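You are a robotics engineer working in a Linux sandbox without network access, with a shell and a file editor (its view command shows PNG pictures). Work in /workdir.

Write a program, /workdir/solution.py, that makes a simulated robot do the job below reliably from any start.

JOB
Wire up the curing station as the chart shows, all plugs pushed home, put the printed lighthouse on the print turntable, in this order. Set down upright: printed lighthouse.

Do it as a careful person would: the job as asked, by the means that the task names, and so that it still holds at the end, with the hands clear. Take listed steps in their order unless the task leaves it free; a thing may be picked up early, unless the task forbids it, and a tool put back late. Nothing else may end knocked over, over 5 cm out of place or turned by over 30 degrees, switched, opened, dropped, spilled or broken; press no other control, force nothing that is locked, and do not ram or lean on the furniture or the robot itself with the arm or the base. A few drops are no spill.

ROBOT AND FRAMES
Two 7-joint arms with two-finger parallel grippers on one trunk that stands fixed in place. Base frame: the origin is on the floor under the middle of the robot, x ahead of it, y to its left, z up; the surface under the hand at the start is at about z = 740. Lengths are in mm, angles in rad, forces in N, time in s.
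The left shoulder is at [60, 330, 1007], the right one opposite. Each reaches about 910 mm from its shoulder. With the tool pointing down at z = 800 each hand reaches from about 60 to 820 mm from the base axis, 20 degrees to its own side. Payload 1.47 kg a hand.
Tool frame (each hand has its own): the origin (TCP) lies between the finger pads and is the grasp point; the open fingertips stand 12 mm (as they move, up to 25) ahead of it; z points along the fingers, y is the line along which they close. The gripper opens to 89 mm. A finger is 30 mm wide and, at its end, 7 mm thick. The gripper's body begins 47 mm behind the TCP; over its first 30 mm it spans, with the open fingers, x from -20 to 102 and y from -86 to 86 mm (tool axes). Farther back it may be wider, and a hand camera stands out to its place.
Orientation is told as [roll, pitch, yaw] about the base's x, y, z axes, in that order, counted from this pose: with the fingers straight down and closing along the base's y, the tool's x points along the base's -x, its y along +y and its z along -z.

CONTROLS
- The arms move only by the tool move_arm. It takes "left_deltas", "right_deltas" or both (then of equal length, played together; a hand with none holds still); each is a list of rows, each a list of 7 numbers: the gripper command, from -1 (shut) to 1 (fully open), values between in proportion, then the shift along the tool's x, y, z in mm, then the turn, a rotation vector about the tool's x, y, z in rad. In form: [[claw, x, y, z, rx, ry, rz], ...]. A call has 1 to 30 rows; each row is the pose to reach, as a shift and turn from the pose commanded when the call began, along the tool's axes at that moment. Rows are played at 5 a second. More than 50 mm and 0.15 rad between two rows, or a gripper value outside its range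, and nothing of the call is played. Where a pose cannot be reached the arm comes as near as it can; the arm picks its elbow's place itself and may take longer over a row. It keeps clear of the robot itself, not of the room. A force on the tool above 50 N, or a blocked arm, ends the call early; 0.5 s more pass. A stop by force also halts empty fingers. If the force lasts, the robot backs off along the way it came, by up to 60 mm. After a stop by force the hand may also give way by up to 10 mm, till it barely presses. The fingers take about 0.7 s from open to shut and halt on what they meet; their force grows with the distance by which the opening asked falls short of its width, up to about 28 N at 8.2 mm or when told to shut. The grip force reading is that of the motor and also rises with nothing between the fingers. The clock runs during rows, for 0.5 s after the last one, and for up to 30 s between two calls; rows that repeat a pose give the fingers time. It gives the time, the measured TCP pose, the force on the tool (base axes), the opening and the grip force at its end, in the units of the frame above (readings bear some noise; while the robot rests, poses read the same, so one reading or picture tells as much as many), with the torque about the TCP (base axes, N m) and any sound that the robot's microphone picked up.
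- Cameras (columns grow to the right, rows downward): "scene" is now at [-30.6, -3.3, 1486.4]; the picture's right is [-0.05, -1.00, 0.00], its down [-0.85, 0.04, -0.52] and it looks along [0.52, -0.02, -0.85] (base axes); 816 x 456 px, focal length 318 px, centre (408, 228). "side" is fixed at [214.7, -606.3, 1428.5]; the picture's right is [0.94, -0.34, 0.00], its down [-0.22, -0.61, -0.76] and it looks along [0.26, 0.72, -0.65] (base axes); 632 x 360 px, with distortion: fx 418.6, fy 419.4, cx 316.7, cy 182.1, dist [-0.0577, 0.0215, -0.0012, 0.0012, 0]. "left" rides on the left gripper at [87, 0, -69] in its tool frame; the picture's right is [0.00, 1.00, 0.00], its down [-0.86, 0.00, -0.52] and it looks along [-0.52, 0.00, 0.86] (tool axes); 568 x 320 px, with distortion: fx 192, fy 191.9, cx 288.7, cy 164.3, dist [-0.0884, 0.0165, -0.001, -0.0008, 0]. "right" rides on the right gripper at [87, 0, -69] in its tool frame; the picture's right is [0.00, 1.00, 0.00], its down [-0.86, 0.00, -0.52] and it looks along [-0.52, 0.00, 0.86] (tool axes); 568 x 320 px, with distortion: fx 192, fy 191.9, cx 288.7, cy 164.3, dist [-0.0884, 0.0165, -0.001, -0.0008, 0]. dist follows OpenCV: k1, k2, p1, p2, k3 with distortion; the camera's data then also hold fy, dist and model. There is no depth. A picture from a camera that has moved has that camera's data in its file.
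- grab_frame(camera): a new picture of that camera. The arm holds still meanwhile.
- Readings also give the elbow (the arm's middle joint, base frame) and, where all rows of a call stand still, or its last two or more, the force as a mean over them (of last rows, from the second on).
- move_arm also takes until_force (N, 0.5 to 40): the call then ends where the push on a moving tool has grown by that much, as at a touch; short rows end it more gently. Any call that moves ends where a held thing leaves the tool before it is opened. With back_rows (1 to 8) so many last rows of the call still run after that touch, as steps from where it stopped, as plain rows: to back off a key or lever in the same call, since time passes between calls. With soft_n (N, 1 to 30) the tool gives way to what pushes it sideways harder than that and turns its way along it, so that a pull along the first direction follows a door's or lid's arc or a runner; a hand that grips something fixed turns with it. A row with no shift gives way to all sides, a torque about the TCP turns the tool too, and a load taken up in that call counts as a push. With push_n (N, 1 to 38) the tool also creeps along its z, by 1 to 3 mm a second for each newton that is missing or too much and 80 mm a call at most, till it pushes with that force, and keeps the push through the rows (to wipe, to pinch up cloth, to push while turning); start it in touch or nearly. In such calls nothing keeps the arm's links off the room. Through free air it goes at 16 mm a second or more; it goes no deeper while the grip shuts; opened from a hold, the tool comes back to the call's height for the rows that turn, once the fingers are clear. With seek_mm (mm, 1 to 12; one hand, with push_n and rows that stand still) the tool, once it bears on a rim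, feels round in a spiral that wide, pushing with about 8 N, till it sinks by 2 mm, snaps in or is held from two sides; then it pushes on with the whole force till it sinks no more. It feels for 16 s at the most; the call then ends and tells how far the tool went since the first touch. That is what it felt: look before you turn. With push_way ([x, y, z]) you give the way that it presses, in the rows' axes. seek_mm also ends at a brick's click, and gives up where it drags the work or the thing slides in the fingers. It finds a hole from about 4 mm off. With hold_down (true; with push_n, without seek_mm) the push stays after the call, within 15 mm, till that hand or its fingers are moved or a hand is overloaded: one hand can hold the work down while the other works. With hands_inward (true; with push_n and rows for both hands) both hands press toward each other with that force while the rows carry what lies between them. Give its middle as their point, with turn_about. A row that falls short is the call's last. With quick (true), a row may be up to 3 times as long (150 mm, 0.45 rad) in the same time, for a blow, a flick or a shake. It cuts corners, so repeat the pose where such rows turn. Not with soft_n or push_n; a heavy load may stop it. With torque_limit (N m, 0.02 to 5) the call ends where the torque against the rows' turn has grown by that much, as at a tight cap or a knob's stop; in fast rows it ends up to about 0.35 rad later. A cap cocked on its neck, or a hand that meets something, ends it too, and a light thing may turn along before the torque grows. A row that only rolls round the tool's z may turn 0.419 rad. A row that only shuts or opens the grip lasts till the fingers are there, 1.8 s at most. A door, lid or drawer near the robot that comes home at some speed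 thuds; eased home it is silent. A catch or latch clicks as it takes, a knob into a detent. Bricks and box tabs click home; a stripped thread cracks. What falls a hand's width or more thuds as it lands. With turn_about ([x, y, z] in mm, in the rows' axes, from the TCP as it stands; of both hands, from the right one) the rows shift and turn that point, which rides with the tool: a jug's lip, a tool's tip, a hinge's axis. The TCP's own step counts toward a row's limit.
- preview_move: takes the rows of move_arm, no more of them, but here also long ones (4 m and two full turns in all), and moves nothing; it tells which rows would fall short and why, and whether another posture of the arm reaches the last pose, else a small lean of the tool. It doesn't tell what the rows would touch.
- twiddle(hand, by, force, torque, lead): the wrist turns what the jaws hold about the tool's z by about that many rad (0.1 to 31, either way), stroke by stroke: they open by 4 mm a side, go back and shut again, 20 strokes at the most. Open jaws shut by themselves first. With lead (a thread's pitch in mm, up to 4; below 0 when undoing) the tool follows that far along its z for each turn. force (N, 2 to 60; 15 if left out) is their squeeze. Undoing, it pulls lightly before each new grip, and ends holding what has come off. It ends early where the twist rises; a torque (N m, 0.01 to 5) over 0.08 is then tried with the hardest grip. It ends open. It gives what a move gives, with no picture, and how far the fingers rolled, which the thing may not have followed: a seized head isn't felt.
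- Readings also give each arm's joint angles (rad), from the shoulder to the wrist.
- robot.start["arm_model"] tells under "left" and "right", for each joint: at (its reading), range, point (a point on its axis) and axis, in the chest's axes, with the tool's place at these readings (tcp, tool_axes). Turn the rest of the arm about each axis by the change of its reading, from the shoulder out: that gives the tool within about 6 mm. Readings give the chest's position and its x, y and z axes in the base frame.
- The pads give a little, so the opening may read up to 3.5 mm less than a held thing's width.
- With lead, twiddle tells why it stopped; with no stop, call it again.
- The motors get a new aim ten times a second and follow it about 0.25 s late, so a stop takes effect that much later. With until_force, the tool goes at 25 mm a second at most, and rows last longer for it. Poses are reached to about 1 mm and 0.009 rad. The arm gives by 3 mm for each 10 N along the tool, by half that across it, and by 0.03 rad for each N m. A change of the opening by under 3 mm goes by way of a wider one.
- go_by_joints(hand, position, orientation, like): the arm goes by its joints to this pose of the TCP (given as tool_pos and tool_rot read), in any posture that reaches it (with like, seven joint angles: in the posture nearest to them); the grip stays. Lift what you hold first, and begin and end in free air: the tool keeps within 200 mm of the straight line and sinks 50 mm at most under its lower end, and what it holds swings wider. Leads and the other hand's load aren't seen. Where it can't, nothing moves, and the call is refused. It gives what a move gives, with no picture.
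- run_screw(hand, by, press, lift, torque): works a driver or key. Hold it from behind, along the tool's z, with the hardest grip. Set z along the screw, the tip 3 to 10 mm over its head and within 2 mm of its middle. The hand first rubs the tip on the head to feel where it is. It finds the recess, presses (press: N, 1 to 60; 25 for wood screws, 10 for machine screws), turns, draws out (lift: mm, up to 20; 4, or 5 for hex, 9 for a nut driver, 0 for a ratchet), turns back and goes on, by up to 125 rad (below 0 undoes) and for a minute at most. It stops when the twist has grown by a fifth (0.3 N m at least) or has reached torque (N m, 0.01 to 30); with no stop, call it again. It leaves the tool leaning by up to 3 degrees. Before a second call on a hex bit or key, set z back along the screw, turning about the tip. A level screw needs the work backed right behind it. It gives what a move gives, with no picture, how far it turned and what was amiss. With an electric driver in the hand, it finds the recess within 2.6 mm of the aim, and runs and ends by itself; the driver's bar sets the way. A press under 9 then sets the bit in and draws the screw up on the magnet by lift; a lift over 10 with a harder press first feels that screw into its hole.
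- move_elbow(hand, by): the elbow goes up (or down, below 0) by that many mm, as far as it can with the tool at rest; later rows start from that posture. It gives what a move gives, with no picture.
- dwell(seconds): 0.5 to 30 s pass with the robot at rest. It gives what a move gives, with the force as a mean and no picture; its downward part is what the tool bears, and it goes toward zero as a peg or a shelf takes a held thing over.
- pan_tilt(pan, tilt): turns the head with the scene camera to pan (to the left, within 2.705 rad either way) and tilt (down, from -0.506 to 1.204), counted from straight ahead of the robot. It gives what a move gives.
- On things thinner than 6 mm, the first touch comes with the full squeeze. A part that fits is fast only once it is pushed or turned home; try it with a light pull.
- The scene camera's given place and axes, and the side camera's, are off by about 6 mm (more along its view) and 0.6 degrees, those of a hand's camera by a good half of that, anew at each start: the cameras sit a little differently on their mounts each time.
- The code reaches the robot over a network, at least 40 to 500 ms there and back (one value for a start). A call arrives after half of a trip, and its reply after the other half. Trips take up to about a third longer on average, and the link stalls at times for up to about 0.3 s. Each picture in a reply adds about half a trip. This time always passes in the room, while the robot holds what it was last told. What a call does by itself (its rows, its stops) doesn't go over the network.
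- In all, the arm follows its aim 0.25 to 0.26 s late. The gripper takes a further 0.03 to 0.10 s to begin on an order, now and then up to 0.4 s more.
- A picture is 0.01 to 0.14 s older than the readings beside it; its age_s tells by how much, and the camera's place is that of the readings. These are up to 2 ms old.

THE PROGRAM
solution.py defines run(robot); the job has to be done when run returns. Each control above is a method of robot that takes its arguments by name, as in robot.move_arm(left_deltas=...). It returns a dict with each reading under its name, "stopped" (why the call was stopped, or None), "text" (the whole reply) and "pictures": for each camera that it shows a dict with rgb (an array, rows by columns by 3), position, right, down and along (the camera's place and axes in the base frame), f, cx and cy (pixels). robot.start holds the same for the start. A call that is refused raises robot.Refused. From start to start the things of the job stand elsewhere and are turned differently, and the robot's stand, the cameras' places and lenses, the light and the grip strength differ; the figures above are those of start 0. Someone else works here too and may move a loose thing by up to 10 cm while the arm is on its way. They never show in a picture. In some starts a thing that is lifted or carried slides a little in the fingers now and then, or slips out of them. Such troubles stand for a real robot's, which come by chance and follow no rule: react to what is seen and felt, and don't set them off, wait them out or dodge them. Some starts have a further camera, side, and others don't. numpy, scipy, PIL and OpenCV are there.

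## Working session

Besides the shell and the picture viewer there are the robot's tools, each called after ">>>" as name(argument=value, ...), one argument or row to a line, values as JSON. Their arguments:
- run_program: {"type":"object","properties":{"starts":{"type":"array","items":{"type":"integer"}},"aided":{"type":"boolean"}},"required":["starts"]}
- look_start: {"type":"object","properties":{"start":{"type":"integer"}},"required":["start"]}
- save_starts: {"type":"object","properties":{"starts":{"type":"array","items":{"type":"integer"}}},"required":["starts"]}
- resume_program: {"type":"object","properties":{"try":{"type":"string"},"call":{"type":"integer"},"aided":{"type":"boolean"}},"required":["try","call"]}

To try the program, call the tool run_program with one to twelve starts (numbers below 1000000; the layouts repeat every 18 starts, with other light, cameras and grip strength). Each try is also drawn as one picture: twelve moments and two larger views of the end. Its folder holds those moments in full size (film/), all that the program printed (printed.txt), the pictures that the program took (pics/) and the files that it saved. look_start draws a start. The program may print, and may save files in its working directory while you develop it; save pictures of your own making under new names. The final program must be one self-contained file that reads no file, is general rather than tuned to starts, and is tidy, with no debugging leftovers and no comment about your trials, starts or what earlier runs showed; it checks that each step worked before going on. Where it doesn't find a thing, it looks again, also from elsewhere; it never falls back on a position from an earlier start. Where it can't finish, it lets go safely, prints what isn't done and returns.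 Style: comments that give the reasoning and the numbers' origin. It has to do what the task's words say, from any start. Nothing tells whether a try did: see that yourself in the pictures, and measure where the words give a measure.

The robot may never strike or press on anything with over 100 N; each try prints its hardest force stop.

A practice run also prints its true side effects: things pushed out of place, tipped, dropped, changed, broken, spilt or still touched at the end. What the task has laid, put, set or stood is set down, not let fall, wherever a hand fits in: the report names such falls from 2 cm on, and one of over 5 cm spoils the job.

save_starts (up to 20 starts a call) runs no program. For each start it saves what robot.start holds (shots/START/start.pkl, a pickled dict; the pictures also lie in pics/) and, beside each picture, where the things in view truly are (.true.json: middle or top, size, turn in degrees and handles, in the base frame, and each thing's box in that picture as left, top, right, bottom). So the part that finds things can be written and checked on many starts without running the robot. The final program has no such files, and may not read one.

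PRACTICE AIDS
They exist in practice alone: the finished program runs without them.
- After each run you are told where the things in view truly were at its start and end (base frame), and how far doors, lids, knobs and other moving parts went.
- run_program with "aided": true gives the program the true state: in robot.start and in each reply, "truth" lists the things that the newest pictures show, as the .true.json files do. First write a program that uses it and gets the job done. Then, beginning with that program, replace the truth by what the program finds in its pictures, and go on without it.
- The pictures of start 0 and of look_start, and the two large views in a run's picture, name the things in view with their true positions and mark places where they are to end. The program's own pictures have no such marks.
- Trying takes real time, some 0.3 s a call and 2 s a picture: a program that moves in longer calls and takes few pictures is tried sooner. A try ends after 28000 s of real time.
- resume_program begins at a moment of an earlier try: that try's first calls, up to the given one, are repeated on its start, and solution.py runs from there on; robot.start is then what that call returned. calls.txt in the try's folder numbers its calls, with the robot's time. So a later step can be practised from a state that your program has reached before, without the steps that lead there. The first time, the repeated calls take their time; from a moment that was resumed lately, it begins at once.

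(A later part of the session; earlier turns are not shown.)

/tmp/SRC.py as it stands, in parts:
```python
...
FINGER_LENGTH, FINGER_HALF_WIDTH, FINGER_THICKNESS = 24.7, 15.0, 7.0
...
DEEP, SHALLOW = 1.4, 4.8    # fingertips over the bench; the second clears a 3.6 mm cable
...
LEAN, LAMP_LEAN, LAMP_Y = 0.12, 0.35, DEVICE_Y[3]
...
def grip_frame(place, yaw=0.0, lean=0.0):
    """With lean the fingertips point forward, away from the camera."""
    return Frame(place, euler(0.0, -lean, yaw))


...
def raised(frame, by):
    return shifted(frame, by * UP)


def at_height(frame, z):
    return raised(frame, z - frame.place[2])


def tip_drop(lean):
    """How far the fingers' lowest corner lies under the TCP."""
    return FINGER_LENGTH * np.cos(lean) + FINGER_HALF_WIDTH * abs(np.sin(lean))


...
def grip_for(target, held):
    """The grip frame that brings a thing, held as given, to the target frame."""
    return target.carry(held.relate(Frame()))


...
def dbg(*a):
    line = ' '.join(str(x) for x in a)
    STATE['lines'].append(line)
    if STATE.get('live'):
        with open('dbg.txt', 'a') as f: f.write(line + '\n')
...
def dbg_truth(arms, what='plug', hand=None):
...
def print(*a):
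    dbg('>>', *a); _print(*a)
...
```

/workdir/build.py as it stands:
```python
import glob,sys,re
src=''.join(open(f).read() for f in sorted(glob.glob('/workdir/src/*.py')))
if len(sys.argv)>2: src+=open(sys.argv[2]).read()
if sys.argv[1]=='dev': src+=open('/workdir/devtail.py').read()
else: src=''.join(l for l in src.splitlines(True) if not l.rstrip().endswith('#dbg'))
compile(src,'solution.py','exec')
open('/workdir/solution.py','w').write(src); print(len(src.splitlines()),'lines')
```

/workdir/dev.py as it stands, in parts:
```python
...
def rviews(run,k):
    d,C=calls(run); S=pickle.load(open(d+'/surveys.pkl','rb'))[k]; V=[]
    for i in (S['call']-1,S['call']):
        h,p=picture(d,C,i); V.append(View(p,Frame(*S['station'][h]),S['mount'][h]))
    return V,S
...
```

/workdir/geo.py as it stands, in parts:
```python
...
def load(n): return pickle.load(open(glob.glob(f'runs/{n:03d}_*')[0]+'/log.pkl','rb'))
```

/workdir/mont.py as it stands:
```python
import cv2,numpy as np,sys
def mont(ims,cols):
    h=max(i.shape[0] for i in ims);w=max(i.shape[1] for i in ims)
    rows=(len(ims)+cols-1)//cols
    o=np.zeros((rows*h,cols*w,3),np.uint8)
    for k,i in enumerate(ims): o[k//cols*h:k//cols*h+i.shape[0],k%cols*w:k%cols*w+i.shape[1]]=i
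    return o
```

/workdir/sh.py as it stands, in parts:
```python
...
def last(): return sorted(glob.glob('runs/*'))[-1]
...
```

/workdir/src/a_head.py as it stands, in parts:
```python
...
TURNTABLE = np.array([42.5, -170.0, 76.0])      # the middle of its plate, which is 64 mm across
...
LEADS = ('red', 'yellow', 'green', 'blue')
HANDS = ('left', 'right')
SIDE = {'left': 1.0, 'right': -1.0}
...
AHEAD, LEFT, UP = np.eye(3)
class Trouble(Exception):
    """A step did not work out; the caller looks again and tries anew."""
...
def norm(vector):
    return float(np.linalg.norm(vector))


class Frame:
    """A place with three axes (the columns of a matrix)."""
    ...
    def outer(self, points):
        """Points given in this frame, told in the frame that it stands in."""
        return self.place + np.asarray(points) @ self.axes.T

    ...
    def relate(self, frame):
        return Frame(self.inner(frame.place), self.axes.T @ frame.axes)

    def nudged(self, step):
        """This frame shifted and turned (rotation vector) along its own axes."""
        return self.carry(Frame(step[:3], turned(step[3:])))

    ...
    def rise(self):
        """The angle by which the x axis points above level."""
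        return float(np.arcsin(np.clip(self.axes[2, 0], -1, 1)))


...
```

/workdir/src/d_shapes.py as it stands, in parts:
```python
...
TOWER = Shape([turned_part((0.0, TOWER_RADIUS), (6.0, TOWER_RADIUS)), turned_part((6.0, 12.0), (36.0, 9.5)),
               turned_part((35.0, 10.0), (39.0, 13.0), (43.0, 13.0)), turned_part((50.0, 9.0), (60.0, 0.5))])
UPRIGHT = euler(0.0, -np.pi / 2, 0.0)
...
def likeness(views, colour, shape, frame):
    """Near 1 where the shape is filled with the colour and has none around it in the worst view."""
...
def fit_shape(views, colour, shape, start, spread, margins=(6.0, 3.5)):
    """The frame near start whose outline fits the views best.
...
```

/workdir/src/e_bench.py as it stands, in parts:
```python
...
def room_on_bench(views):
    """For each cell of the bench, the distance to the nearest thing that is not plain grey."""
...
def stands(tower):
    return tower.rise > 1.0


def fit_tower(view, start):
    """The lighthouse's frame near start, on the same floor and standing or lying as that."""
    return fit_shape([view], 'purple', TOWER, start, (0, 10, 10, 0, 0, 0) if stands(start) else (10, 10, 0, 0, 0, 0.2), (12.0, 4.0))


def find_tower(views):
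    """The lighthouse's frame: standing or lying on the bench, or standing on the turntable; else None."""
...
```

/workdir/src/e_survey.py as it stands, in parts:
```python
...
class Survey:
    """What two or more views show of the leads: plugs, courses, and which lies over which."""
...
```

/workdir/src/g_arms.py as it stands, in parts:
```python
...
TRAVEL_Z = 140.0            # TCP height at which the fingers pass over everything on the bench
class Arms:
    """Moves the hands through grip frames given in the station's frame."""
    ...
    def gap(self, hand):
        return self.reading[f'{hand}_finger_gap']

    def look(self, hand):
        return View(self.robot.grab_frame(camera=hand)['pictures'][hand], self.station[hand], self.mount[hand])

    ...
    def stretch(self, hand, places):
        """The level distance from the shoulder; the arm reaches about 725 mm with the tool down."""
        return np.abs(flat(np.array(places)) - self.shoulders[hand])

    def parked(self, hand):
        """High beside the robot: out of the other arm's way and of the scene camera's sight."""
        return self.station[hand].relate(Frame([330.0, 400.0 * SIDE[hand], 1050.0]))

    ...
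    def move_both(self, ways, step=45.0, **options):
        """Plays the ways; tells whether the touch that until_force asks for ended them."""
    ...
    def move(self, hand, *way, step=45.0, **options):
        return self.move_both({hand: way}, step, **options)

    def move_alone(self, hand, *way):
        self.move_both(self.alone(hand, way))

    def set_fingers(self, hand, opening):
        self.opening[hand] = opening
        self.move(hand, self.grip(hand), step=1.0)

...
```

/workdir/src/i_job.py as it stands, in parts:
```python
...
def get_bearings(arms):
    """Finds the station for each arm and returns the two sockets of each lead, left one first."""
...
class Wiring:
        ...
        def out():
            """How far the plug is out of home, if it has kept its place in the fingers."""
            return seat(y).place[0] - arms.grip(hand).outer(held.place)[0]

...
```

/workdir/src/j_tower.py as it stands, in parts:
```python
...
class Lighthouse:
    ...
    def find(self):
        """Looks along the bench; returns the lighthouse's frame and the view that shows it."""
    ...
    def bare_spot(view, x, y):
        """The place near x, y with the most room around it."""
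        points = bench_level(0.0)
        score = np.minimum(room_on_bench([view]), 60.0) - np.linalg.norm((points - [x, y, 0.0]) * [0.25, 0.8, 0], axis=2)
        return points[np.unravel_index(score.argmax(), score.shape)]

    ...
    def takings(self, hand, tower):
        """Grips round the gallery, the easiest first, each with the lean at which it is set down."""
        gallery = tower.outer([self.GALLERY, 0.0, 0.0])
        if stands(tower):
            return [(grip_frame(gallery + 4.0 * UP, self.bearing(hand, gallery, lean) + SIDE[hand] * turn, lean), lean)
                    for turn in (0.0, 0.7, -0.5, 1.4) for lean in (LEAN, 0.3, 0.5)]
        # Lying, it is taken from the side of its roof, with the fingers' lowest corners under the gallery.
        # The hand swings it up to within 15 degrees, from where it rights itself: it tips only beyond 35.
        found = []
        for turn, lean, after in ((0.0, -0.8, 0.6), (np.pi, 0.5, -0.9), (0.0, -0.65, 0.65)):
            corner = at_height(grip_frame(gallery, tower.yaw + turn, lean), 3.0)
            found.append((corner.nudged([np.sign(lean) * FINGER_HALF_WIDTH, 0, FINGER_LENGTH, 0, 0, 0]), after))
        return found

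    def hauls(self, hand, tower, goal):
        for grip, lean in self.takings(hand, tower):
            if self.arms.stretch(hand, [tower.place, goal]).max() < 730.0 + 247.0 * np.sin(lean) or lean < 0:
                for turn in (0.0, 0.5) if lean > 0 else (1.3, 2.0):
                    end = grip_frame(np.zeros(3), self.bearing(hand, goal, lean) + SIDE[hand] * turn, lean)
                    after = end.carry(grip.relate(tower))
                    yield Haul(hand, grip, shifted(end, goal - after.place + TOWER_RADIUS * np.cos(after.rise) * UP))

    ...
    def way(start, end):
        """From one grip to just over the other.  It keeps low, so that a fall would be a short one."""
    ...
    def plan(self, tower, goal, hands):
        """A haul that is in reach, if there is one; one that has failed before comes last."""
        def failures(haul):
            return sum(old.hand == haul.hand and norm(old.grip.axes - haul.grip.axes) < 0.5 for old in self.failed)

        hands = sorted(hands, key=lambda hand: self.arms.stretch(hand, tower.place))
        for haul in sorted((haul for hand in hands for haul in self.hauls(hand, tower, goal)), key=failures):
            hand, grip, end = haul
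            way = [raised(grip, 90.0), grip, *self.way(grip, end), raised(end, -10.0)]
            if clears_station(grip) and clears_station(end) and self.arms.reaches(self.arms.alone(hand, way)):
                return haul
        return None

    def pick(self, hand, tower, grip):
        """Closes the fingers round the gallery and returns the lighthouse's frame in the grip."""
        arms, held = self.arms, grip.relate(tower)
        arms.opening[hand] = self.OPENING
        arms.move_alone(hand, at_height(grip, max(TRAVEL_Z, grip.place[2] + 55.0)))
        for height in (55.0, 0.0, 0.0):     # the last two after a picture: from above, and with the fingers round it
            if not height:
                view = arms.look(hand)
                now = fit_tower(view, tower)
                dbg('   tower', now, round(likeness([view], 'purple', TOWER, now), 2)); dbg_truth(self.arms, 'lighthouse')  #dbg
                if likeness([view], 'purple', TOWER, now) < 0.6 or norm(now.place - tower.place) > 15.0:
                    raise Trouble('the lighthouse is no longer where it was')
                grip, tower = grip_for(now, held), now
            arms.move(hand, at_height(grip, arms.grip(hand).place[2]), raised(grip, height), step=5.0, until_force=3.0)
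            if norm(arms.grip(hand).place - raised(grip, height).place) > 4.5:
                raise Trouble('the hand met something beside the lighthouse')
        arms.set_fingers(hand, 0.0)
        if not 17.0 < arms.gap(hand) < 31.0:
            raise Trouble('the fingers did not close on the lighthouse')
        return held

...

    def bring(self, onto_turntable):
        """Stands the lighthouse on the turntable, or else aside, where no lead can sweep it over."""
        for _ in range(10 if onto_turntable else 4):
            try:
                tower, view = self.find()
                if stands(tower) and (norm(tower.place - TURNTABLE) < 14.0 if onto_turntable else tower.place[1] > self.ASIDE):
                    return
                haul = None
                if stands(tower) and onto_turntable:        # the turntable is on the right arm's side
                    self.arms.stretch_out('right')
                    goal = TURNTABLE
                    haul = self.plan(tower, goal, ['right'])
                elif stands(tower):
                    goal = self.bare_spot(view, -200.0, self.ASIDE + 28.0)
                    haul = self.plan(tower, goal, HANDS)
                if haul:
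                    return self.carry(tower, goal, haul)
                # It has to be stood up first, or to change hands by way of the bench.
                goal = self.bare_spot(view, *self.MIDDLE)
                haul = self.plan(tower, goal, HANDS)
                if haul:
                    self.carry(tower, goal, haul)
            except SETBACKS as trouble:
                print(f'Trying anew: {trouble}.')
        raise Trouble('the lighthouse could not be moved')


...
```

```bash
cd /workdir && python3 - <<'E'
s=open('src/j_tower.py').read()
a=s.index('    def pick('); b=s.index('    def bring(')
s=s[:a]+'''    def descend(self, hand, grip):
        self.arms.move(hand, at_height(grip, self.arms.grip(hand).place[2]), grip, step=5.0, until_force=3.0)
        if norm(self.arms.grip(hand).place - grip.place) > 4.5:
            raise Trouble('the hand met something beside the lighthouse')

    def pick(self, hand, tower, grip):
        """Closes the fingers round the gallery and returns the lighthouse's frame in the grip."""
        arms, held = self.arms, grip.relate(tower)
        arms.opening[hand] = self.OPENING
        arms.move_alone(hand, at_height(grip, max(TRAVEL_Z, grip.place[2] + 55.0)))
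        self.descend(hand, raised(grip, 55.0))
        for _ in range(2):      # a picture from above, and one with the fingers round it
            view = arms.look(hand)
            now = fit_tower(view, tower)
            dbg('   tower', now, round(likeness([view], 'purple', TOWER, now), 2)); dbg_truth(self.arms, 'lighthouse')  #dbg
            if likeness([view], 'purple', TOWER, now) < 0.6 or norm(now.place - tower.place) > 15.0:
                raise Trouble('the lighthouse is no longer where it was')
            tower = now
            self.descend(hand, grip_for(tower, held))
        arms.set_fingers(hand, 0.0)
        if not 17.0 < arms.gap(hand) < 31.0:
            raise Trouble('the fingers did not close on the lighthouse')
        return held

    def check_hold(self, hand, held):
        """A lighthouse that has slid or swung in the fingers shows its base out of place."""
        view, expected = self.arms.look(hand), self.arms.grip(hand).carry(held)
        now = fit_shape([view], 'purple', TOWER, expected, (10, 0, 0, 0, 0, 0), (14.0, 4.0))
        dbg('   tower in hand', expected.relate(now), round(likeness([view], 'purple', TOWER, now), 2)); dbg_truth(self.arms, 'lighthouse', hand)  #dbg
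        if likeness([view], 'purple', TOWER, now) < 0.55 or norm(now.place - expected.place) > 12.0:
            raise Trouble('the lighthouse has shifted in the fingers')

    def let_go(self, hand):
        """Lowers what is held until it touches, opens, and draws the hand up."""
        arms, here = self.arms, self.arms.grip(hand)
        try:
            if arms.opening[hand] == 0.0 and arms.gap(hand) > 10.0:
                arms.move(hand, at_height(here, self.GALLERY - 9.0), step=2.0, until_force=2.5)
        finally:
            arms.set_fingers(hand, self.OPENING)
            arms.move(hand, raised(arms.grip(hand), 55.0), step=15.0)

    def carry(self, tower, goal, haul):
        """Takes the lighthouse, sets it down by touch and makes sure that it stands at the goal."""
        arms, (hand, grip, end) = self.arms, haul
        dbg('HAUL', hand, grip, end)  #dbg
        self.failed.append(haul)
        try:
            held = self.pick(hand, tower, grip)
            grip = arms.grip(hand)
            try:
                arms.move(hand, *self.way(grip, end), step=18.0)
                if goal is TURNTABLE:
                    self.check_hold(hand, held)
            except Trouble:
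                if arms.gap(hand) > 10.0:       # it is not let go over plugs or boxes, but where it came from
                    arms.move(hand, *self.way(raised(arms.grip(hand), -20.0), grip), step=18.0)
                raise
        finally:
            self.let_go(hand)
        self.vantages.sort(key=lambda place: norm(goal[:2] + [40.0, 0.0] - place))
        view = arms.look(hand)
        now = fit_tower(view, Frame(goal, UPRIGHT))
        dbg('   tower set', now, round(likeness([view], 'purple', TOWER, now), 2)); dbg_truth(self.arms, 'lighthouse')  #dbg
        if likeness([view], 'purple', TOWER, now) < 0.7 or norm(now.place - goal) > 14.0:
            raise Trouble('the lighthouse does not stand where it was set down')
        self.failed.pop()

'''+s[b:]
open('src/j_tower.py','w').write(s)
E
cat > e1.py <<'E'
# experiment: lay the lighthouse down on purpose with several headings, then run the recovery and the turntable haul
def run(robot):
    arms = Arms(robot)
    get_bearings(arms)
    L = Lighthouse(arms)
    rng = np.random.default_rng(int(abs(robot.start['left_tool_pos'][0]) * 10))
    L.MIDDLE = (-250.0, 30.0)
    for n in range(3):
        try:
            tower, view = L.find()
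            if stands(tower):
                hand = min(HANDS, key=lambda h: arms.stretch(h, tower.place))
                back = rng.random() < 0.5
                lean, after = ((0.5, -0.9), (-0.7, 0.55))[int(back)]
                grip = grip_frame(tower.outer([41, 0, 0]) + 6 * UP, SIDE[hand] * (1.3 if back else 0.0), lean)
                L.pick(hand, tower, grip)
                spot = L.bare_spot(view, -235.0, rng.uniform(100, 330))
                end = grip_frame(spot + 31 * UP, SIDE[hand] * rng.uniform(-0.5, 2.3), after)
                arms.move(hand, *L.way(arms.grip(hand), end), step=18.0)
                L.let_go(hand)
                dbg('LAID', end)
                tower, view = L.find()
            goal = L.bare_spot(view, *L.MIDDLE)
            haul = L.plan(tower, goal, HANDS)
            print('lying', tower, 'haul', haul and haul.hand, haul and haul.grip)
            if haul: L.carry(tower, goal, haul); print('stood')
        except Trouble as t:
            print('exp', t)
    L.bring(True)
    print('on turntable')
    arms.move_both({hand: arms.rise(hand) + [arms.parked(hand)] for hand in HANDS})
E
python3 build.py dev e1.py; cat > t.py <<'E'
from dev import *
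for k in (9,):
    V,S=rviews('017_start118',k); print(S['call']); s=Survey(V,S['sockets']); print(s.plugs['yellow'], find_tower(V))
# all surveys: same plugs as before?
import multiprocessing as mp
def job(a):
    r,k=a; V,S=rviews(r,k); s=Survey(V,S['sockets']); out=[]
    for c in LEADS:
        if (c in s.plugs)!=(c in S['plugs']): out.append((r,k,c,'now' if c in s.plugs else 'lost'))
        elif c in s.plugs and max(norm(p.place-q[0]) for p,q in zip(s.plugs[c],S['plugs'][c]))>3: out.append((r,k,c,s.plugs[c]))
    return out
J=[(r[5:],k) for r in sorted(glob.glob('runs/017_*')) for k in range(len(pickle.load(open(r+'/surveys.pkl','rb'))))]
with mp.Pool(os.cpu_count()) as p:
    for o in p.map(job,J):
        for x in o: print(x)
print(len(J),os.cpu_count())
E
time OMP_NUM_THREADS=1 python3 t.py
```

```text
1965 lines
252
[(-14.0 -69.0 35.8 y0 r0), (-70.1 -150.2 7.0 y-10 r1)] (-201.8 389.3 0.0 y0 r90)
('017_start118', 3, 'yellow', [(-14.0 -69.0 35.8 y0 r0), (-70.6 -150.3 6.9 y-9 r2)])
('017_start118', 7, 'yellow', [(-14.0 -69.0 35.8 y0 r0), (-70.1 -150.5 6.9 y-10 r1)])
('017_start118', 13, 'yellow', [(-14.0 -69.0 35.8 y0 r0), (-70.3 -150.7 7.0 y-10 r1)])
125 2
real	3m30.984s
user	6m35.281s
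sys	0m6.113s
```

>>> run_program(
  starts=[117,118,120,121,123,124],
  aided=true,
)

```text
start 117: the program ran to its end; ended at 147 s after 88 calls; force stops 0; side effects: cure print tipped; picture: runs/018_start117/film.png
truly, at the start (base frame, mm): red lead middle [259.0, 121.0, 743.0]; red plug middle [373.0, 161.0, 747.0], turned -86.0 degrees; red plug middle [377.0, 95.0, 747.0], turned -86.0 degrees; green lead middle [294.0, -128.0, 743.0]; green plug middle [413.0, -106.0, 747.0], turned -96.0 degrees; green plug middle [406.0, -172.0, 747.0], turned -96.0 degrees; blue lead middle [329.0, 296.0, 743.0]; blue plug middle [449.0, 284.0, 747.0], turned -112.0 degrees; blue plug middle [424.0, 222.0, 747.0], turned -112.0 degrees; yellow lead middle [309.0, -35.0, 743.0]; yellow plug middle [405.0, 38.0, 747.0], turned -68.0 degrees; yellow plug middle [429.0, -23.0, 747.0], turned -68.0 degrees; printed lighthouse middle [369.0, 384.0, 770.0], turned -177.0 degrees; print turntable top [576.0, -105.0, 816.0], turned -90.0 degrees; long mould wall middle [457.0, -395.0, 773.0], turned -90.0 degrees; long mould wall middle [411.0, -395.0, 773.0], turned -90.0 degrees
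truly, at the end (base frame, mm): red lead middle [259.0, 121.0, 743.0]; red plug middle [373.0, 161.0, 747.0], turned -86.0 degrees; red plug middle [377.0, 95.0, 747.0], turned -86.0 degrees; green lead middle [294.0, -128.0, 743.0]; green plug middle [413.0, -106.0, 747.0], turned -96.0 degrees; green plug middle [406.0, -172.0, 747.0], turned -96.0 degrees; blue lead middle [329.0, 296.0, 743.0]; blue plug middle [449.0, 284.0, 747.0], turned -112.0 degrees; blue plug middle [424.0, 222.0, 747.0], turned -112.0 degrees; yellow lead middle [309.0, -35.0, 743.0]; yellow plug middle [405.0, 38.0, 747.0], turned -68.0 degrees; yellow plug middle [429.0, -23.0, 747.0], turned -68.0 degrees; printed lighthouse middle [488.0, 293.0, 754.0], turned -115.0 degrees; print turntable top [576.0, -105.0, 816.0], turned -90.0 degrees; enamel pot middle [278.0, 530.0, 761.0], turned -90.0 degrees; wiring chart middle [761.0, 142.0, 873.0], turned -92.0 degrees
lying (-244.3 219.6 15.6 y16 r-4) haul left (-197.9 232.7 31.0 y16 r-46)
stood
lying (-71.7 239.0 16.4 y-26 r-3) haul None None
lying (-71.5 239.4 16.5 y-26 r-3) haul None None
Traceback (most recent call last):
  File "solution.py", line 1960, in run
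    _run(p)
    ~~~~^^^
  File "solution.py", line 1883, in run
    L.bring(True)
    ~~~~~~~^^^^^^
  File "solution.py", line 1838, in bring
    raise Trouble('the lighthouse could not be moved')
<run_path>.Trouble: the lighthouse could not be moved

cpu 26 s, wall 10:55 +212

start 118: the program ran to its end; ended at 240 s after 138 calls; force stops 0; side effects: none; picture: runs/018_start118/film.png
truly, at the start (base frame, mm): red lead middle [427.0, 189.0, 743.0]; red plug middle [540.0, 148.0, 747.0], turned -125.0 degrees; red plug middle [502.0, 94.0, 747.0], turned -125.0 degrees; green lead middle [432.0, -220.0, 743.0]; green plug middle [538.0, -162.0, 747.0], turned -77.0 degrees; green plug middle [553.0, -227.0, 747.0], turned -77.0 degrees; blue lead middle [370.0, 226.0, 744.0]; blue plug middle [451.0, 316.0, 747.0], turned -58.0 degrees; blue plug middle [486.0, 259.0, 747.0], turned -57.0 degrees; yellow lead middle [488.0, 8.0, 743.0]; yellow plug middle [604.0, -23.0, 747.0], turned -121.0 degrees; yellow plug middle [571.0, -80.0, 747.0], turned -121.0 degrees; printed lighthouse middle [499.0, 387.0, 770.0], turned -158.0 degrees; print turntable top [676.0, -105.0, 816.0], turned -90.0 degrees; short mould wall middle [465.0, -395.0, 773.0], turned -90.0 degrees; short mould wall middle [419.0, -395.0, 773.0], turned -90.0 degrees
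truly, at the end (base frame, mm): red lead middle [427.0, 190.0, 743.0]; red plug middle [540.0, 148.0, 747.0], turned -126.0 degrees; red plug middle [502.0, 94.0, 747.0], turned -125.0 degrees; green lead middle [432.0, -220.0, 743.0]; green plug middle [538.0, -162.0, 747.0], turned -77.0 degrees; green plug middle [553.0, -227.0, 747.0], turned -77.0 degrees; blue lead middle [368.0, 226.0, 744.0]; blue plug middle [451.0, 316.0, 747.0], turned -58.0 degrees; blue plug middle [484.0, 255.0, 747.0], turned -53.0 degrees; yellow lead middle [488.0, 8.0, 743.0]; yellow plug middle [604.0, -23.0, 747.0], turned -121.0 degrees; yellow plug middle [571.0, -80.0, 747.0], turned -121.0 degrees; printed lighthouse middle [676.0, -105.0, 846.0], turned 139.0 degrees; print turntable top [676.0, -105.0, 816.0], turned -90.0 degrees; short mould wall middle [419.0, -395.0, 773.0], turned -90.0 degrees; short mould wall middle [465.0, -395.0, 773.0], turned -90.0 degrees
lying (-265.8 289.6 15.3 y43 r-4) haul left (-230.5 322.4 31.0 y43 r-46)
stood
lying (-242.1 118.1 15.0 y18 r-4) haul left (-196.1 132.6 31.0 y18 r-46)
stood
lying (-223.5 262.5 16.2 y160 r-4) haul left (-260.7 276.0 31.9 y-20 r29)
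stood
on turntable
cpu 10 s, wall 10:56 +316

start 120: the program ran to its end; ended at 240 s after 127 calls; force stops 0; side effects: none; picture: runs/018_start120/film.png
truly, at the start (base frame, mm): red lead middle [416.0, 139.0, 744.0]; red plug middle [522.0, 196.0, 747.0], turned -75.0 degrees; red plug middle [537.0, 132.0, 747.0], turned -79.0 degrees; green lead middle [471.0, -97.0, 743.0]; green plug middle [591.0, -107.0, 747.0], turned -111.0 degrees; green plug middle [568.0, -169.0, 747.0], turned -111.0 degrees; blue lead middle [304.0, 247.0, 741.0]; blue plug middle [424.0, 261.0, 747.0], turned -99.0 degrees; blue plug middle [413.0, 196.0, 747.0], turned -99.0 degrees; yellow lead middle [432.0, 67.0, 744.0]; yellow plug middle [552.0, 75.0, 747.0], turned -100.0 degrees; yellow plug middle [539.0, 11.0, 747.0], turned -102.0 degrees; printed lighthouse middle [480.0, 423.0, 770.0], turned 153.0 degrees; print turntable top [676.0, -55.0, 816.0], turned -90.0 degrees; short mould wall middle [465.0, -345.0, 773.0], turned -90.0 degrees; short mould wall middle [419.0, -345.0, 773.0], turned -90.0 degrees
truly, at the end (base frame, mm): red lead middle [416.0, 139.0, 744.0]; red plug middle [522.0, 196.0, 747.0], turned -75.0 degrees; red plug middle [537.0, 132.0, 747.0], turned -79.0 degrees; green lead middle [471.0, -97.0, 743.0]; green plug middle [591.0, -107.0, 747.0], turned -111.0 degrees; green plug middle [568.0, -169.0, 747.0], turned -111.0 degrees; blue lead middle [304.0, 247.0, 741.0]; blue plug middle [424.0, 261.0, 747.0], turned -99.0 degrees; blue plug middle [413.0, 196.0, 747.0], turned -99.0 degrees; yellow lead middle [432.0, 67.0, 744.0]; yellow plug middle [552.0, 75.0, 747.0], turned -100.0 degrees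; yellow plug middle [539.0, 11.0, 747.0], turned -102.0 degrees; printed lighthouse middle [674.0, -54.0, 846.0], turned 100.0 degrees; print turntable top [676.0, -55.0, 816.0], turned -90.0 degrees; short mould wall middle [419.0, -345.0, 773.0], turned -90.0 degrees; short mould wall middle [465.0, -345.0, 773.0], turned -90.0 degrees
lying (-106.1 125.0 15.1 y128 r-4) haul left (-135.4 163.2 31.0 y128 r-46)
stood
lying (-135.1 137.6 15.3 y96 r-4) haul left (-140.2 185.5 31.0 y96 r-46)
exp stopped in row 8 (left hand): the held thing left the tool; the commanded pose is now the measured one
lying (-148.5 180.0 15.3 y86 r-4) haul left (-145.3 228.0 31.0 y86 r-46)
stood
on turntable
cpu 11 s, wall 10:21 +300

start 121: the program ran to its end; ended at 432 s after 224 calls; force stops 0; side effects: cure print is still touched; picture: runs/018_start121/film.png
truly, at the start (base frame, mm): red lead middle [352.0, -30.0, 743.0]; red plug middle [444.0, 48.0, 747.0], turned -65.0 degrees; red plug middle [471.0, -11.0, 747.0], turned -65.0 degrees; green lead middle [344.0, -249.0, 744.0]; green plug middle [464.0, -264.0, 747.0], turned -113.0 degrees; green plug middle [438.0, -325.0, 747.0], turned -113.0 degrees; blue lead middle [343.0, 157.0, 743.0]; blue plug middle [460.0, 185.0, 747.0], turned -92.0 degrees; blue plug middle [457.0, 119.0, 747.0], turned -92.0 degrees; yellow lead middle [393.0, -211.0, 743.0]; yellow plug middle [496.0, -147.0, 747.0], turned -76.0 degrees; yellow plug middle [513.0, -211.0, 747.0], turned -76.0 degrees; printed lighthouse middle [349.0, 69.0, 770.0], turned -111.0 degrees; print turntable top [576.0, -255.0, 816.0], turned -90.0 degrees; short mould wall middle [365.0, -545.0, 773.0], turned -90.0 degrees; long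 mould wall middle [411.0, -545.0, 773.0], turned -90.0 degrees
truly, at the end (base frame, mm): red lead middle [352.0, -30.0, 743.0]; red plug middle [444.0, 48.0, 747.0], turned -65.0 degrees; red plug middle [471.0, -11.0, 747.0], turned -65.0 degrees; green lead middle [344.0, -249.0, 744.0]; green plug middle [464.0, -264.0, 747.0], turned -113.0 degrees; green plug middle [438.0, -325.0, 747.0], turned -113.0 degrees; blue lead middle [343.0, 157.0, 743.0]; blue plug middle [460.0, 185.0, 747.0], turned -92.0 degrees; blue plug middle [457.0, 119.0, 747.0], turned -92.0 degrees; yellow lead middle [393.0, -211.0, 743.0]; yellow plug middle [496.0, -147.0, 747.0], turned -76.0 degrees; yellow plug middle [513.0, -211.0, 747.0], turned -76.0 degrees; printed lighthouse middle [335.0, 400.0, 1019.0], turned 171.0 degrees; print turntable top [576.0, -255.0, 816.0], turned -90.0 degrees; long mould wall middle [457.0, -545.0, 773.0], turned -90.0 degrees; long mould wall middle [411.0, -545.0, 773.0], turned -90.0 degrees
exp an arm fell short of its goal
exp the lighthouse is not in sight
exp the lighthouse is not in sight
Trying anew: the lighthouse is not in sight.
Trying anew: the lighthouse is not in sight.
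Trying anew: the lighthouse is not in sight.
Trying anew: the lighthouse is not in sight.
Trying anew: the lighthouse is not in sight.
Trying anew: the lighthouse is not in sight.
Trying anew: the lighthouse is not in sight.
Trying anew: the lighthouse is not in sight.
Trying anew: the lighthouse is not in sight.
Trying anew: the lighthouse is not in sight.
Traceback (most recent call last):
  File "solution.py", line 1960, in run
    _run(p)
    ~~~~^^^
  File "solution.py", line 1883, in run
    L.bring(True)
    ~~~~~~~^^^^^^
  File "solution.py", line 1838, in bring
    raise Trouble('the lighthouse could not be moved')
<run_path>.Trouble: the lighthouse could not be moved

cpu 80 s, wall 10:22 +653

start 123: the program ran to its end; ended at 365 s after 230 calls; force stops 0; side effects: none; picture: runs/018_start123/film.png
truly, at the start (base frame, mm): red lead middle [360.0, 147.0, 743.0]; red plug middle [479.0, 165.0, 747.0], turned -97.0 degrees; red plug middle [471.0, 100.0, 747.0], turned -97.0 degrees; green lead middle [329.0, -166.0, 743.0]; green plug middle [450.0, -163.0, 747.0], turned -105.0 degrees; green plug middle [433.0, -227.0, 747.0], turned -105.0 degrees; blue lead middle [358.0, 314.0, 743.0]; blue plug middle [479.0, 314.0, 747.0], turned -106.0 degrees; blue plug middle [461.0, 250.0, 747.0], turned -106.0 degrees; yellow lead middle [367.0, -20.0, 743.0]; yellow plug middle [487.0, -28.0, 747.0], turned -109.0 degrees; yellow plug middle [465.0, -90.0, 747.0], turned -109.0 degrees; printed lighthouse middle [344.0, 415.0, 770.0], turned -93.0 degrees; print turntable top [576.0, -105.0, 816.0], turned -90.0 degrees; red tape gun middle [462.0, 549.0, 769.0], turned 10.0 degrees; enamel pot middle [278.0, 530.0, 761.0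], turned -90.0 degrees
truly, at the end (base frame, mm): red lead middle [360.0, 147.0, 743.0]; red plug middle [479.0, 165.0, 747.0], turned -97.0 degrees; red plug middle [471.0, 100.0, 747.0], turned -97.0 degrees; green lead middle [329.0, -166.0, 743.0]; green plug middle [450.0, -163.0, 747.0], turned -105.0 degrees; green plug middle [433.0, -227.0, 747.0], turned -105.0 degrees; blue lead middle [358.0, 314.0, 743.0]; blue plug middle [479.0, 314.0, 747.0], turned -106.0 degrees; blue plug middle [461.0, 250.0, 747.0], turned -106.0 degrees; yellow lead middle [367.0, -20.0, 743.0]; yellow plug middle [487.0, -28.0, 747.0], turned -109.0 degrees; yellow plug middle [465.0, -90.0, 747.0], turned -109.0 degrees; printed lighthouse middle [258.0, 92.0, 770.0], turned 150.0 degrees; print turntable top [576.0, -105.0, 816.0], turned -90.0 degrees; short mould wall middle [319.0, -395.0, 773.0], turned -90.0 degrees; short mould wall middle [365.0, -395.0, 773.0], turned -90.0 degrees
lying (-267.2 191.0 15.5 y-104 r-4) haul left (-278.9 144.3 31.0 y-104 r-46)
stood
exp an arm fell short of its goal
exp the lighthouse is not in sight
Trying anew: the lighthouse is not in sight.
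Trying anew: the lighthouse is not in sight.
Trying anew: the lighthouse is not in sight.
Trying anew: the lighthouse is not in sight.
Trying anew: the lighthouse is not in sight.
Trying anew: the lighthouse is not in sight.
Trying anew: the lighthouse is not in sight.
Trying anew: stopped in row 2 (left hand): the held thing left the tool; the commanded pose is now the measured one.
Traceback (most recent call last):
  File "solution.py", line 1960, in run
    _run(p)
    ~~~~^^^
  File "solution.py", line 1883, in run
    L.bring(True)
    ~~~~~~~^^^^^^
  File "solution.py", line 1838, in bring
    raise Trouble('the lighthouse could not be moved')
<run_path>.Trouble: the lighthouse could not be moved

cpu 52 s, wall 10:21 +558

start 124: the program ran to its end; ended at 208 s after 118 calls; force stops 0; side effects: none; picture: runs/018_start124/film.png
truly, at the start (base frame, mm): red lead middle [494.0, 86.0, 744.0]; red plug middle [619.0, 89.0, 747.0], turned -104.0 degrees; red plug middle [594.0, 26.0, 747.0], turned -101.0 degrees; green lead middle [508.0, -291.0, 743.0]; green plug middle [627.0, -275.0, 747.0], turned -98.0 degrees; green plug middle [618.0, -340.0, 747.0], turned -98.0 degrees; blue lead middle [482.0, 124.0, 744.0]; blue plug middle [573.0, 202.0, 747.0], turned -65.0 degrees; blue plug middle [602.0, 143.0, 747.0], turned -67.0 degrees; yellow lead middle [459.0, -109.0, 743.0]; yellow plug middle [579.0, -116.0, 747.0], turned -109.0 degrees; yellow plug middle [558.0, -178.0, 747.0], turned -109.0 degrees; printed lighthouse middle [610.0, 309.0, 770.0], turned -7.0 degrees; print turntable top [726.0, -205.0, 816.0], turned -90.0 degrees; enamel pot middle [428.0, 430.0, 761.0], turned -90.0 degrees; short mould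 wall middle [469.0, -495.0, 773.0], turned -90.0 degrees
truly, at the end (base frame, mm): red lead middle [494.0, 86.0, 744.0]; red plug middle [619.0, 89.0, 747.0], turned -104.0 degrees; red plug middle [594.0, 26.0, 747.0], turned -101.0 degrees; green lead middle [508.0, -291.0, 743.0]; green plug middle [627.0, -275.0, 747.0], turned -98.0 degrees; green plug middle [618.0, -340.0, 747.0], turned -98.0 degrees; blue lead middle [482.0, 124.0, 744.0]; blue plug middle [573.0, 202.0, 747.0], turned -65.0 degrees; blue plug middle [602.0, 143.0, 747.0], turned -67.0 degrees; yellow lead middle [459.0, -109.0, 743.0]; yellow plug middle [579.0, -116.0, 747.0], turned -109.0 degrees; yellow plug middle [558.0, -178.0, 747.0], turned -109.0 degrees; printed lighthouse middle [725.0, -205.0, 846.0], turned -100.0 degrees; print turntable top [726.0, -205.0, 816.0], turned -90.0 degrees; enamel pot middle [428.0, 430.0, 761.0], turned -90.0 degrees; short mould wall middle [469.0, -495.0, 773.0], turned -90.0 degrees
lying (-269.9 337.2 15.7 y-28 r-4) haul left (-227.3 314.5 31.0 y-28 r-46)
exp stopped in row 11 (left hand): the held thing left the tool; the commanded pose is now the measured one
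lying (-250.7 265.6 15.5 y-33 r-4) haul left (-217.3 244.3 31.9 y147 r29)
stood
lying (-235.6 272.4 15.1 y-139 r-4) haul left (-265.5 246.5 31.9 y41 r29)
stood
on turntable
cpu 11 s, wall 10:20 +263
```

```bash
cd /workdir && for r in 120 124; do grep -B11 -A1 "^>> exp stopped" runs/018_start$r/dbg.txt | cut -c1-210; echo; done; grep -B3 -A12 "^>> stood" runs/018_start117/dbg.txt | cut -c1-200 | tail -3; awk '/LAID/{n++} n==2' runs/018_start117/dbg.txt | head -8 | cut -c1-250;  grep -B12 "LAID" runs/018_start117/dbg.txt | tail -8 | cut -c1-200; grep -h "POSTURE\|tower in hand\|tower set" runs/018_*/dbg.txt | cut -c1-130
```

```text
   tower (-135.7 136.2 15.4 y97 r-4) 0.88
      TRUE p(-138.5 164.5 13.9 y-177 r-4)
     #74 t153 l to (-141.2 184.0 31.1 y97 r-46) -> (-142.3 182.9 30.9 y96 r-46) F [-0.5, -0.1, 0.9] gap 48.0 {'until_force': 3.0}  
     #75 PIC left
   tower (-135.5 136.0 15.4 y96 r-4) 0.87
      TRUE p(-138.5 164.5 13.9 y-177 r-4)
     #76 t154 l to (-140.8 183.9 31.1 y96 r-46) -> (-140.4 184.6 31.3 y97 r-46) F [0.9, -0.4, 0.5] gap 48.0 {'until_force': 3.0}  
     #77 t156 l to (-140.4 184.6 31.3 y97 r-46) -> (-140.6 184.5 31.4 y97 r-46) F [0.8, 0.1, -0.3] gap 26.6   
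     #78 t158 l to (-222.4 29.4 75.9 y-28 r34) -> (-154.1 157.8 69.6 y76 r-33) F [-1.0, -2.1, -0.3] gap 0.3  stopped in row 8 (left hand): the held thing left the tool; the commanded p 
     #79 t160 l to (-154.1 157.8 69.6 y76 r-33) -> (-153.5 159.9 68.8 y76 r-33) F [0.7, -0.2, 0.1] gap 47.9   
     #80 t161 l to (-153.5 159.9 123.8 y76 r-33) -> (-153.1 158.9 125.5 y76 r-33) F [0.6, -0.3, 0.0] gap 47.9   
>> exp stopped in row 8 (left hand): the held thing left the tool; the commanded pose is now the measured one
     #81 t162 l to (-153.1 158.9 140.0 y76 r-33) -> (-151.5 159.5 139.4 y76 r-33) F [-0.2, -0.5, 0.2] gap 47.9   

   tower (-269.4 337.2 15.7 y-27 r-4) 0.88
      TRUE p(-244.8 323.0 14.9 y-121 r-4)
     #42 t73 l to (-226.6 314.9 30.9 y-27 r-46) -> (-227.7 315.2 29.3 y-28 r-46) F [-0.5, 0.5, -0.2] gap 47.4 {'until_force': 3.0}  
     #43 PIC left
   tower (-269.5 337.2 15.7 y-27 r-4) 0.85
      TRUE p(-244.8 323.0 14.9 y-121 r-4)
     #44 t74 l to (-226.6 315.1 30.9 y-27 r-46) -> (-227.9 314.9 32.0 y-27 r-46) F [-0.2, -0.2, 0.5] gap 47.4 {'until_force': 3.0}  
     #45 t75 l to (-227.9 314.9 32.0 y-27 r-46) -> (-226.9 315.0 32.3 y-27 r-46) F [0.5, -0.3, 0.6] gap 26.3   
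     #46 t78 l to (-243.2 38.5 75.8 y-41 r34) -> (-236.2 187.7 70.0 y-34 r-9) F [-0.4, -0.5, 0.1] gap 0.1  stopped in row 11 (left hand): the held thing left the tool; the commanded  
     #47 t79 l to (-236.2 187.7 70.0 y-34 r-9) -> (-235.5 188.9 70.1 y-33 r-9) F [0.6, -0.3, 0.3] gap 47.9   
     #48 t81 l to (-235.5 188.9 125.1 y-33 r-9) -> (-234.8 188.8 125.4 y-33 r-9) F [0.2, -0.6, -0.6] gap 47.9   
>> exp stopped in row 11 (left hand): the held thing left the tool; the commanded pose is now the measured one
     #49 t82 l to (-234.8 188.8 140.0 y-33 r-9) -> (-234.9 189.3 140.4 y-33 r-9) F [-0.6, 0.4, 0.1] gap 47.9   

     #56 t96 l to (-79.9 30.6 47.0 y0 r29) -> (-79.5 29.5 46.2 y-0 r29) F [0.0, -0.9, 0.2] gap 48.6 {'until_force': 3.0}  
     #57 PIC left
   tower (-79.8 30.5 -0.0 y0 r90) 0.9
LAID (-22.0 272.0 31.0 y-4 r-52)
     #65 t117 r to (-60.0 -100.0 185.0 y0 r0) -> (-58.9 -100.2 185.4 y-0 r-0) F [0.2, -0.6, 0.5] gap 0.0   
     #66 PIC right
   tower [((-59.8 227.4 0.0 y0 r90), 0.26), ((-71.4 240.1 16.0 y-26 r-4), 0.89), ((-73.7 234.2 16.1 y-11 r-4), 0.86), ((-31.5 214.7 15.9 y140 r-4), 0.75), ((-69.6 205.8 0.0 y0 r90), 0.46), ((-31.7 225.8 16.1 y174 r-3), 0.68), ((-71.7 239.0 16.4 y-26 
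      TRUE p(-45.2 226.6 13.7 y-115 r-4)
>> lying (-71.7 239.0 16.4 y-26 r-3) haul None None
     #67 t120 r to (-60.0 -100.0 185.0 y0 r0) -> (-60.0 -100.3 184.6 y-0 r-0) F [-0.2, 0.1, -1.4] gap 0.0   
     #68 PIC right
     #58 t98 l to (-79.8 30.5 47.0 y0 r29) -> (-80.7 31.0 47.3 y0 r29) F [0.3, -0.2, 0.0] gap 48.6 {'until_force': 3.0}  
     #59 t99 l to (-80.7 31.0 47.3 y0 r29) -> (-80.6 31.0 47.3 y0 r29) F [0.1, 0.0, 0.3] gap 26.6   
     #60 t105 l to (-60.0 272.0 105.0 y-4 r-52) -> (-60.1 272.7 104.9 y-3 r-52) F [0.2, -0.1, -0.8] gap 26.6   
     #61 t107 l to (-22.0 272.0 105.0 y-4 r-52) -> (-22.0 272.5 105.9 y-3 r-51) F [0.2, 0.0, 0.1] gap 26.6   
     #62 t112 l to (-22.0 272.5 46.0 y-3 r-51) -> (-23.4 271.2 66.9 y-3 r-51) F [-2.7, -0.3, 1.3] gap 26.6 {'until_force': 2.5} stopped in row 22 (left hand): the force on the tool changed by as much 
     #63 t113 l to (-23.4 271.2 66.9 y-3 r-51) -> (-23.8 271.0 66.8 y-3 r-52) F [-5.1, -2.2, 1.3] gap 47.6   
     #64 t114 l to (-23.8 271.0 121.8 y-3 r-52) -> (-22.8 271.8 121.4 y-3 r-51) F [0.7, -0.2, -0.7] gap 48.2   
LAID (-22.0 272.0 31.0 y-4 r-52)
   tower set (-79.7 30.3 0.0 y0 r90) 0.89
   tower set (-262.8 33.0 0.0 y0 r90) 0.89
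   tower set (-257.6 33.7 0.0 y0 r90) 0.91
   POSTURE left [0.911, -1.045, -0.682, 2.347, -0.585, 1.702, -2.7] None
   tower set (-253.3 36.9 -0.0 y0 r90) 0.91
   POSTURE right [0.162, 0.264, 0.822, 1.651, -0.199, 1.316, -2.124] None
   tower in hand (-0.6 0.0 0.0 y-0 r-0) 0.9
   tower set (43.0 -170.5 76.0 y0 r90) 0.89
   tower set (-218.2 24.7 0.0 y0 r90) 0.87
   tower set (-229.8 27.5 0.0 y0 r90) 0.86
   POSTURE right [0.166, 0.26, 0.817, 1.655, -0.194, 1.311, -2.126] None
   tower in hand (-0.8 -0.0 0.0 y0 r-0) 0.85
   tower set (41.2 -169.7 76.0 y0 r90) 0.89
   POSTURE left [0.923, -1.058, -0.686, 2.346, -0.592, 1.709, -2.695] None
   tower set (-273.9 27.9 0.0 y0 r90) 0.9
   tower set (-274.5 26.9 0.0 y0 r90) 0.9
   tower set (-237.6 37.4 -0.0 y0 r90) 0.91
   tower set (-240.8 36.9 -0.0 y0 r90) 0.89
   POSTURE right [0.162, 0.265, 0.824, 1.649, -0.199, 1.318, -2.124] None
   tower in hand (-0.3 -0.0 0.0 y-0 r-0) 0.89
   tower set (41.7 -169.2 76.0 y0 r90) 0.89
```

```bash
cd /workdir && python3 - <<'E'
def sub(f,a,b):
    s=open(f).read(); assert s.count(a)==1,(f,a); open(f,'w').write(s.replace(a,b))
j='src/j_tower.py'
s=open(j).read(); a=s.index('        # Lying, it is taken from'); b=s.index('    def hauls')
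s=s[:a]+'''        # Lying, it is taken from the side of its roof and swung up to within 15 degrees.  From there it
        # rights itself, since it tips only beyond 35.  Where there is no room for that, it is first moved lying.
        found = []
        for turn, lean, after in ((0.0, -0.8, 0.6), (np.pi, 0.5, -0.9), (0.0, LAMP_LEAN, LAMP_LEAN), (np.pi, LEAN, LEAN)):
            # The lowest part of the leaning fingertips goes under the gallery.
            offset = [FINGER_HALF_WIDTH * np.clip(lean / 0.7, -1, 1), 0, FINGER_LENGTH, 0, 0, 0]
            found.append((at_height(grip_frame(gallery, tower.yaw + turn, lean).nudged(offset), DEEP + tip_drop(lean)), after))
        return found

'''+s[b:]
open(j,'w').write(s)
sub(j,'''        score = np.minimum(room_on_bench([view]), 60.0) - np.linalg.norm((points - [x, y, 0.0]) * [0.25, 0.8, 0], axis=2)
''','''        room = np.minimum(room_on_bench([view]), 60.0) * (points[..., 0] < -120.0)
        score = room - np.linalg.norm((points - [x, y, 0.0]) * [0.25, 0.8, 0], axis=2)
''')
sub(j,'''        """A haul that is in reach, if there is one; one that has failed before comes last."""
        def failures(haul):
            return sum(old.hand == haul.hand and norm(old.grip.axes - haul.grip.axes) < 0.5 for old in self.failed)

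        hands = sorted(hands, key=lambda hand: self.arms.stretch(hand, tower.place))
        for haul in sorted((haul for hand in hands for haul in self.hauls(hand, tower, goal)), key=failures):
''','''        """A haul that is in reach, if there is one; one that has failed before or leaves it lying comes last."""
        def drawbacks(haul):
            failures = sum(old.hand == haul.hand and norm(old.grip.axes - haul.grip.axes) < 0.5 for old in self.failed)
            return failures + 1.5 * (not stands(haul.end.carry(haul.grip.relate(tower))))

        hands = sorted(hands, key=lambda hand: self.arms.stretch(hand, tower.place))
        for haul in sorted((haul for hand in hands for haul in self.hauls(hand, tower, goal)), key=drawbacks):
''')
sub(j,'''at_height(here, self.GALLERY - 9.0)''','''at_height(here, FINGER_LENGTH)''')
E
python3 build.py dev
```

```text
1937 lines
```

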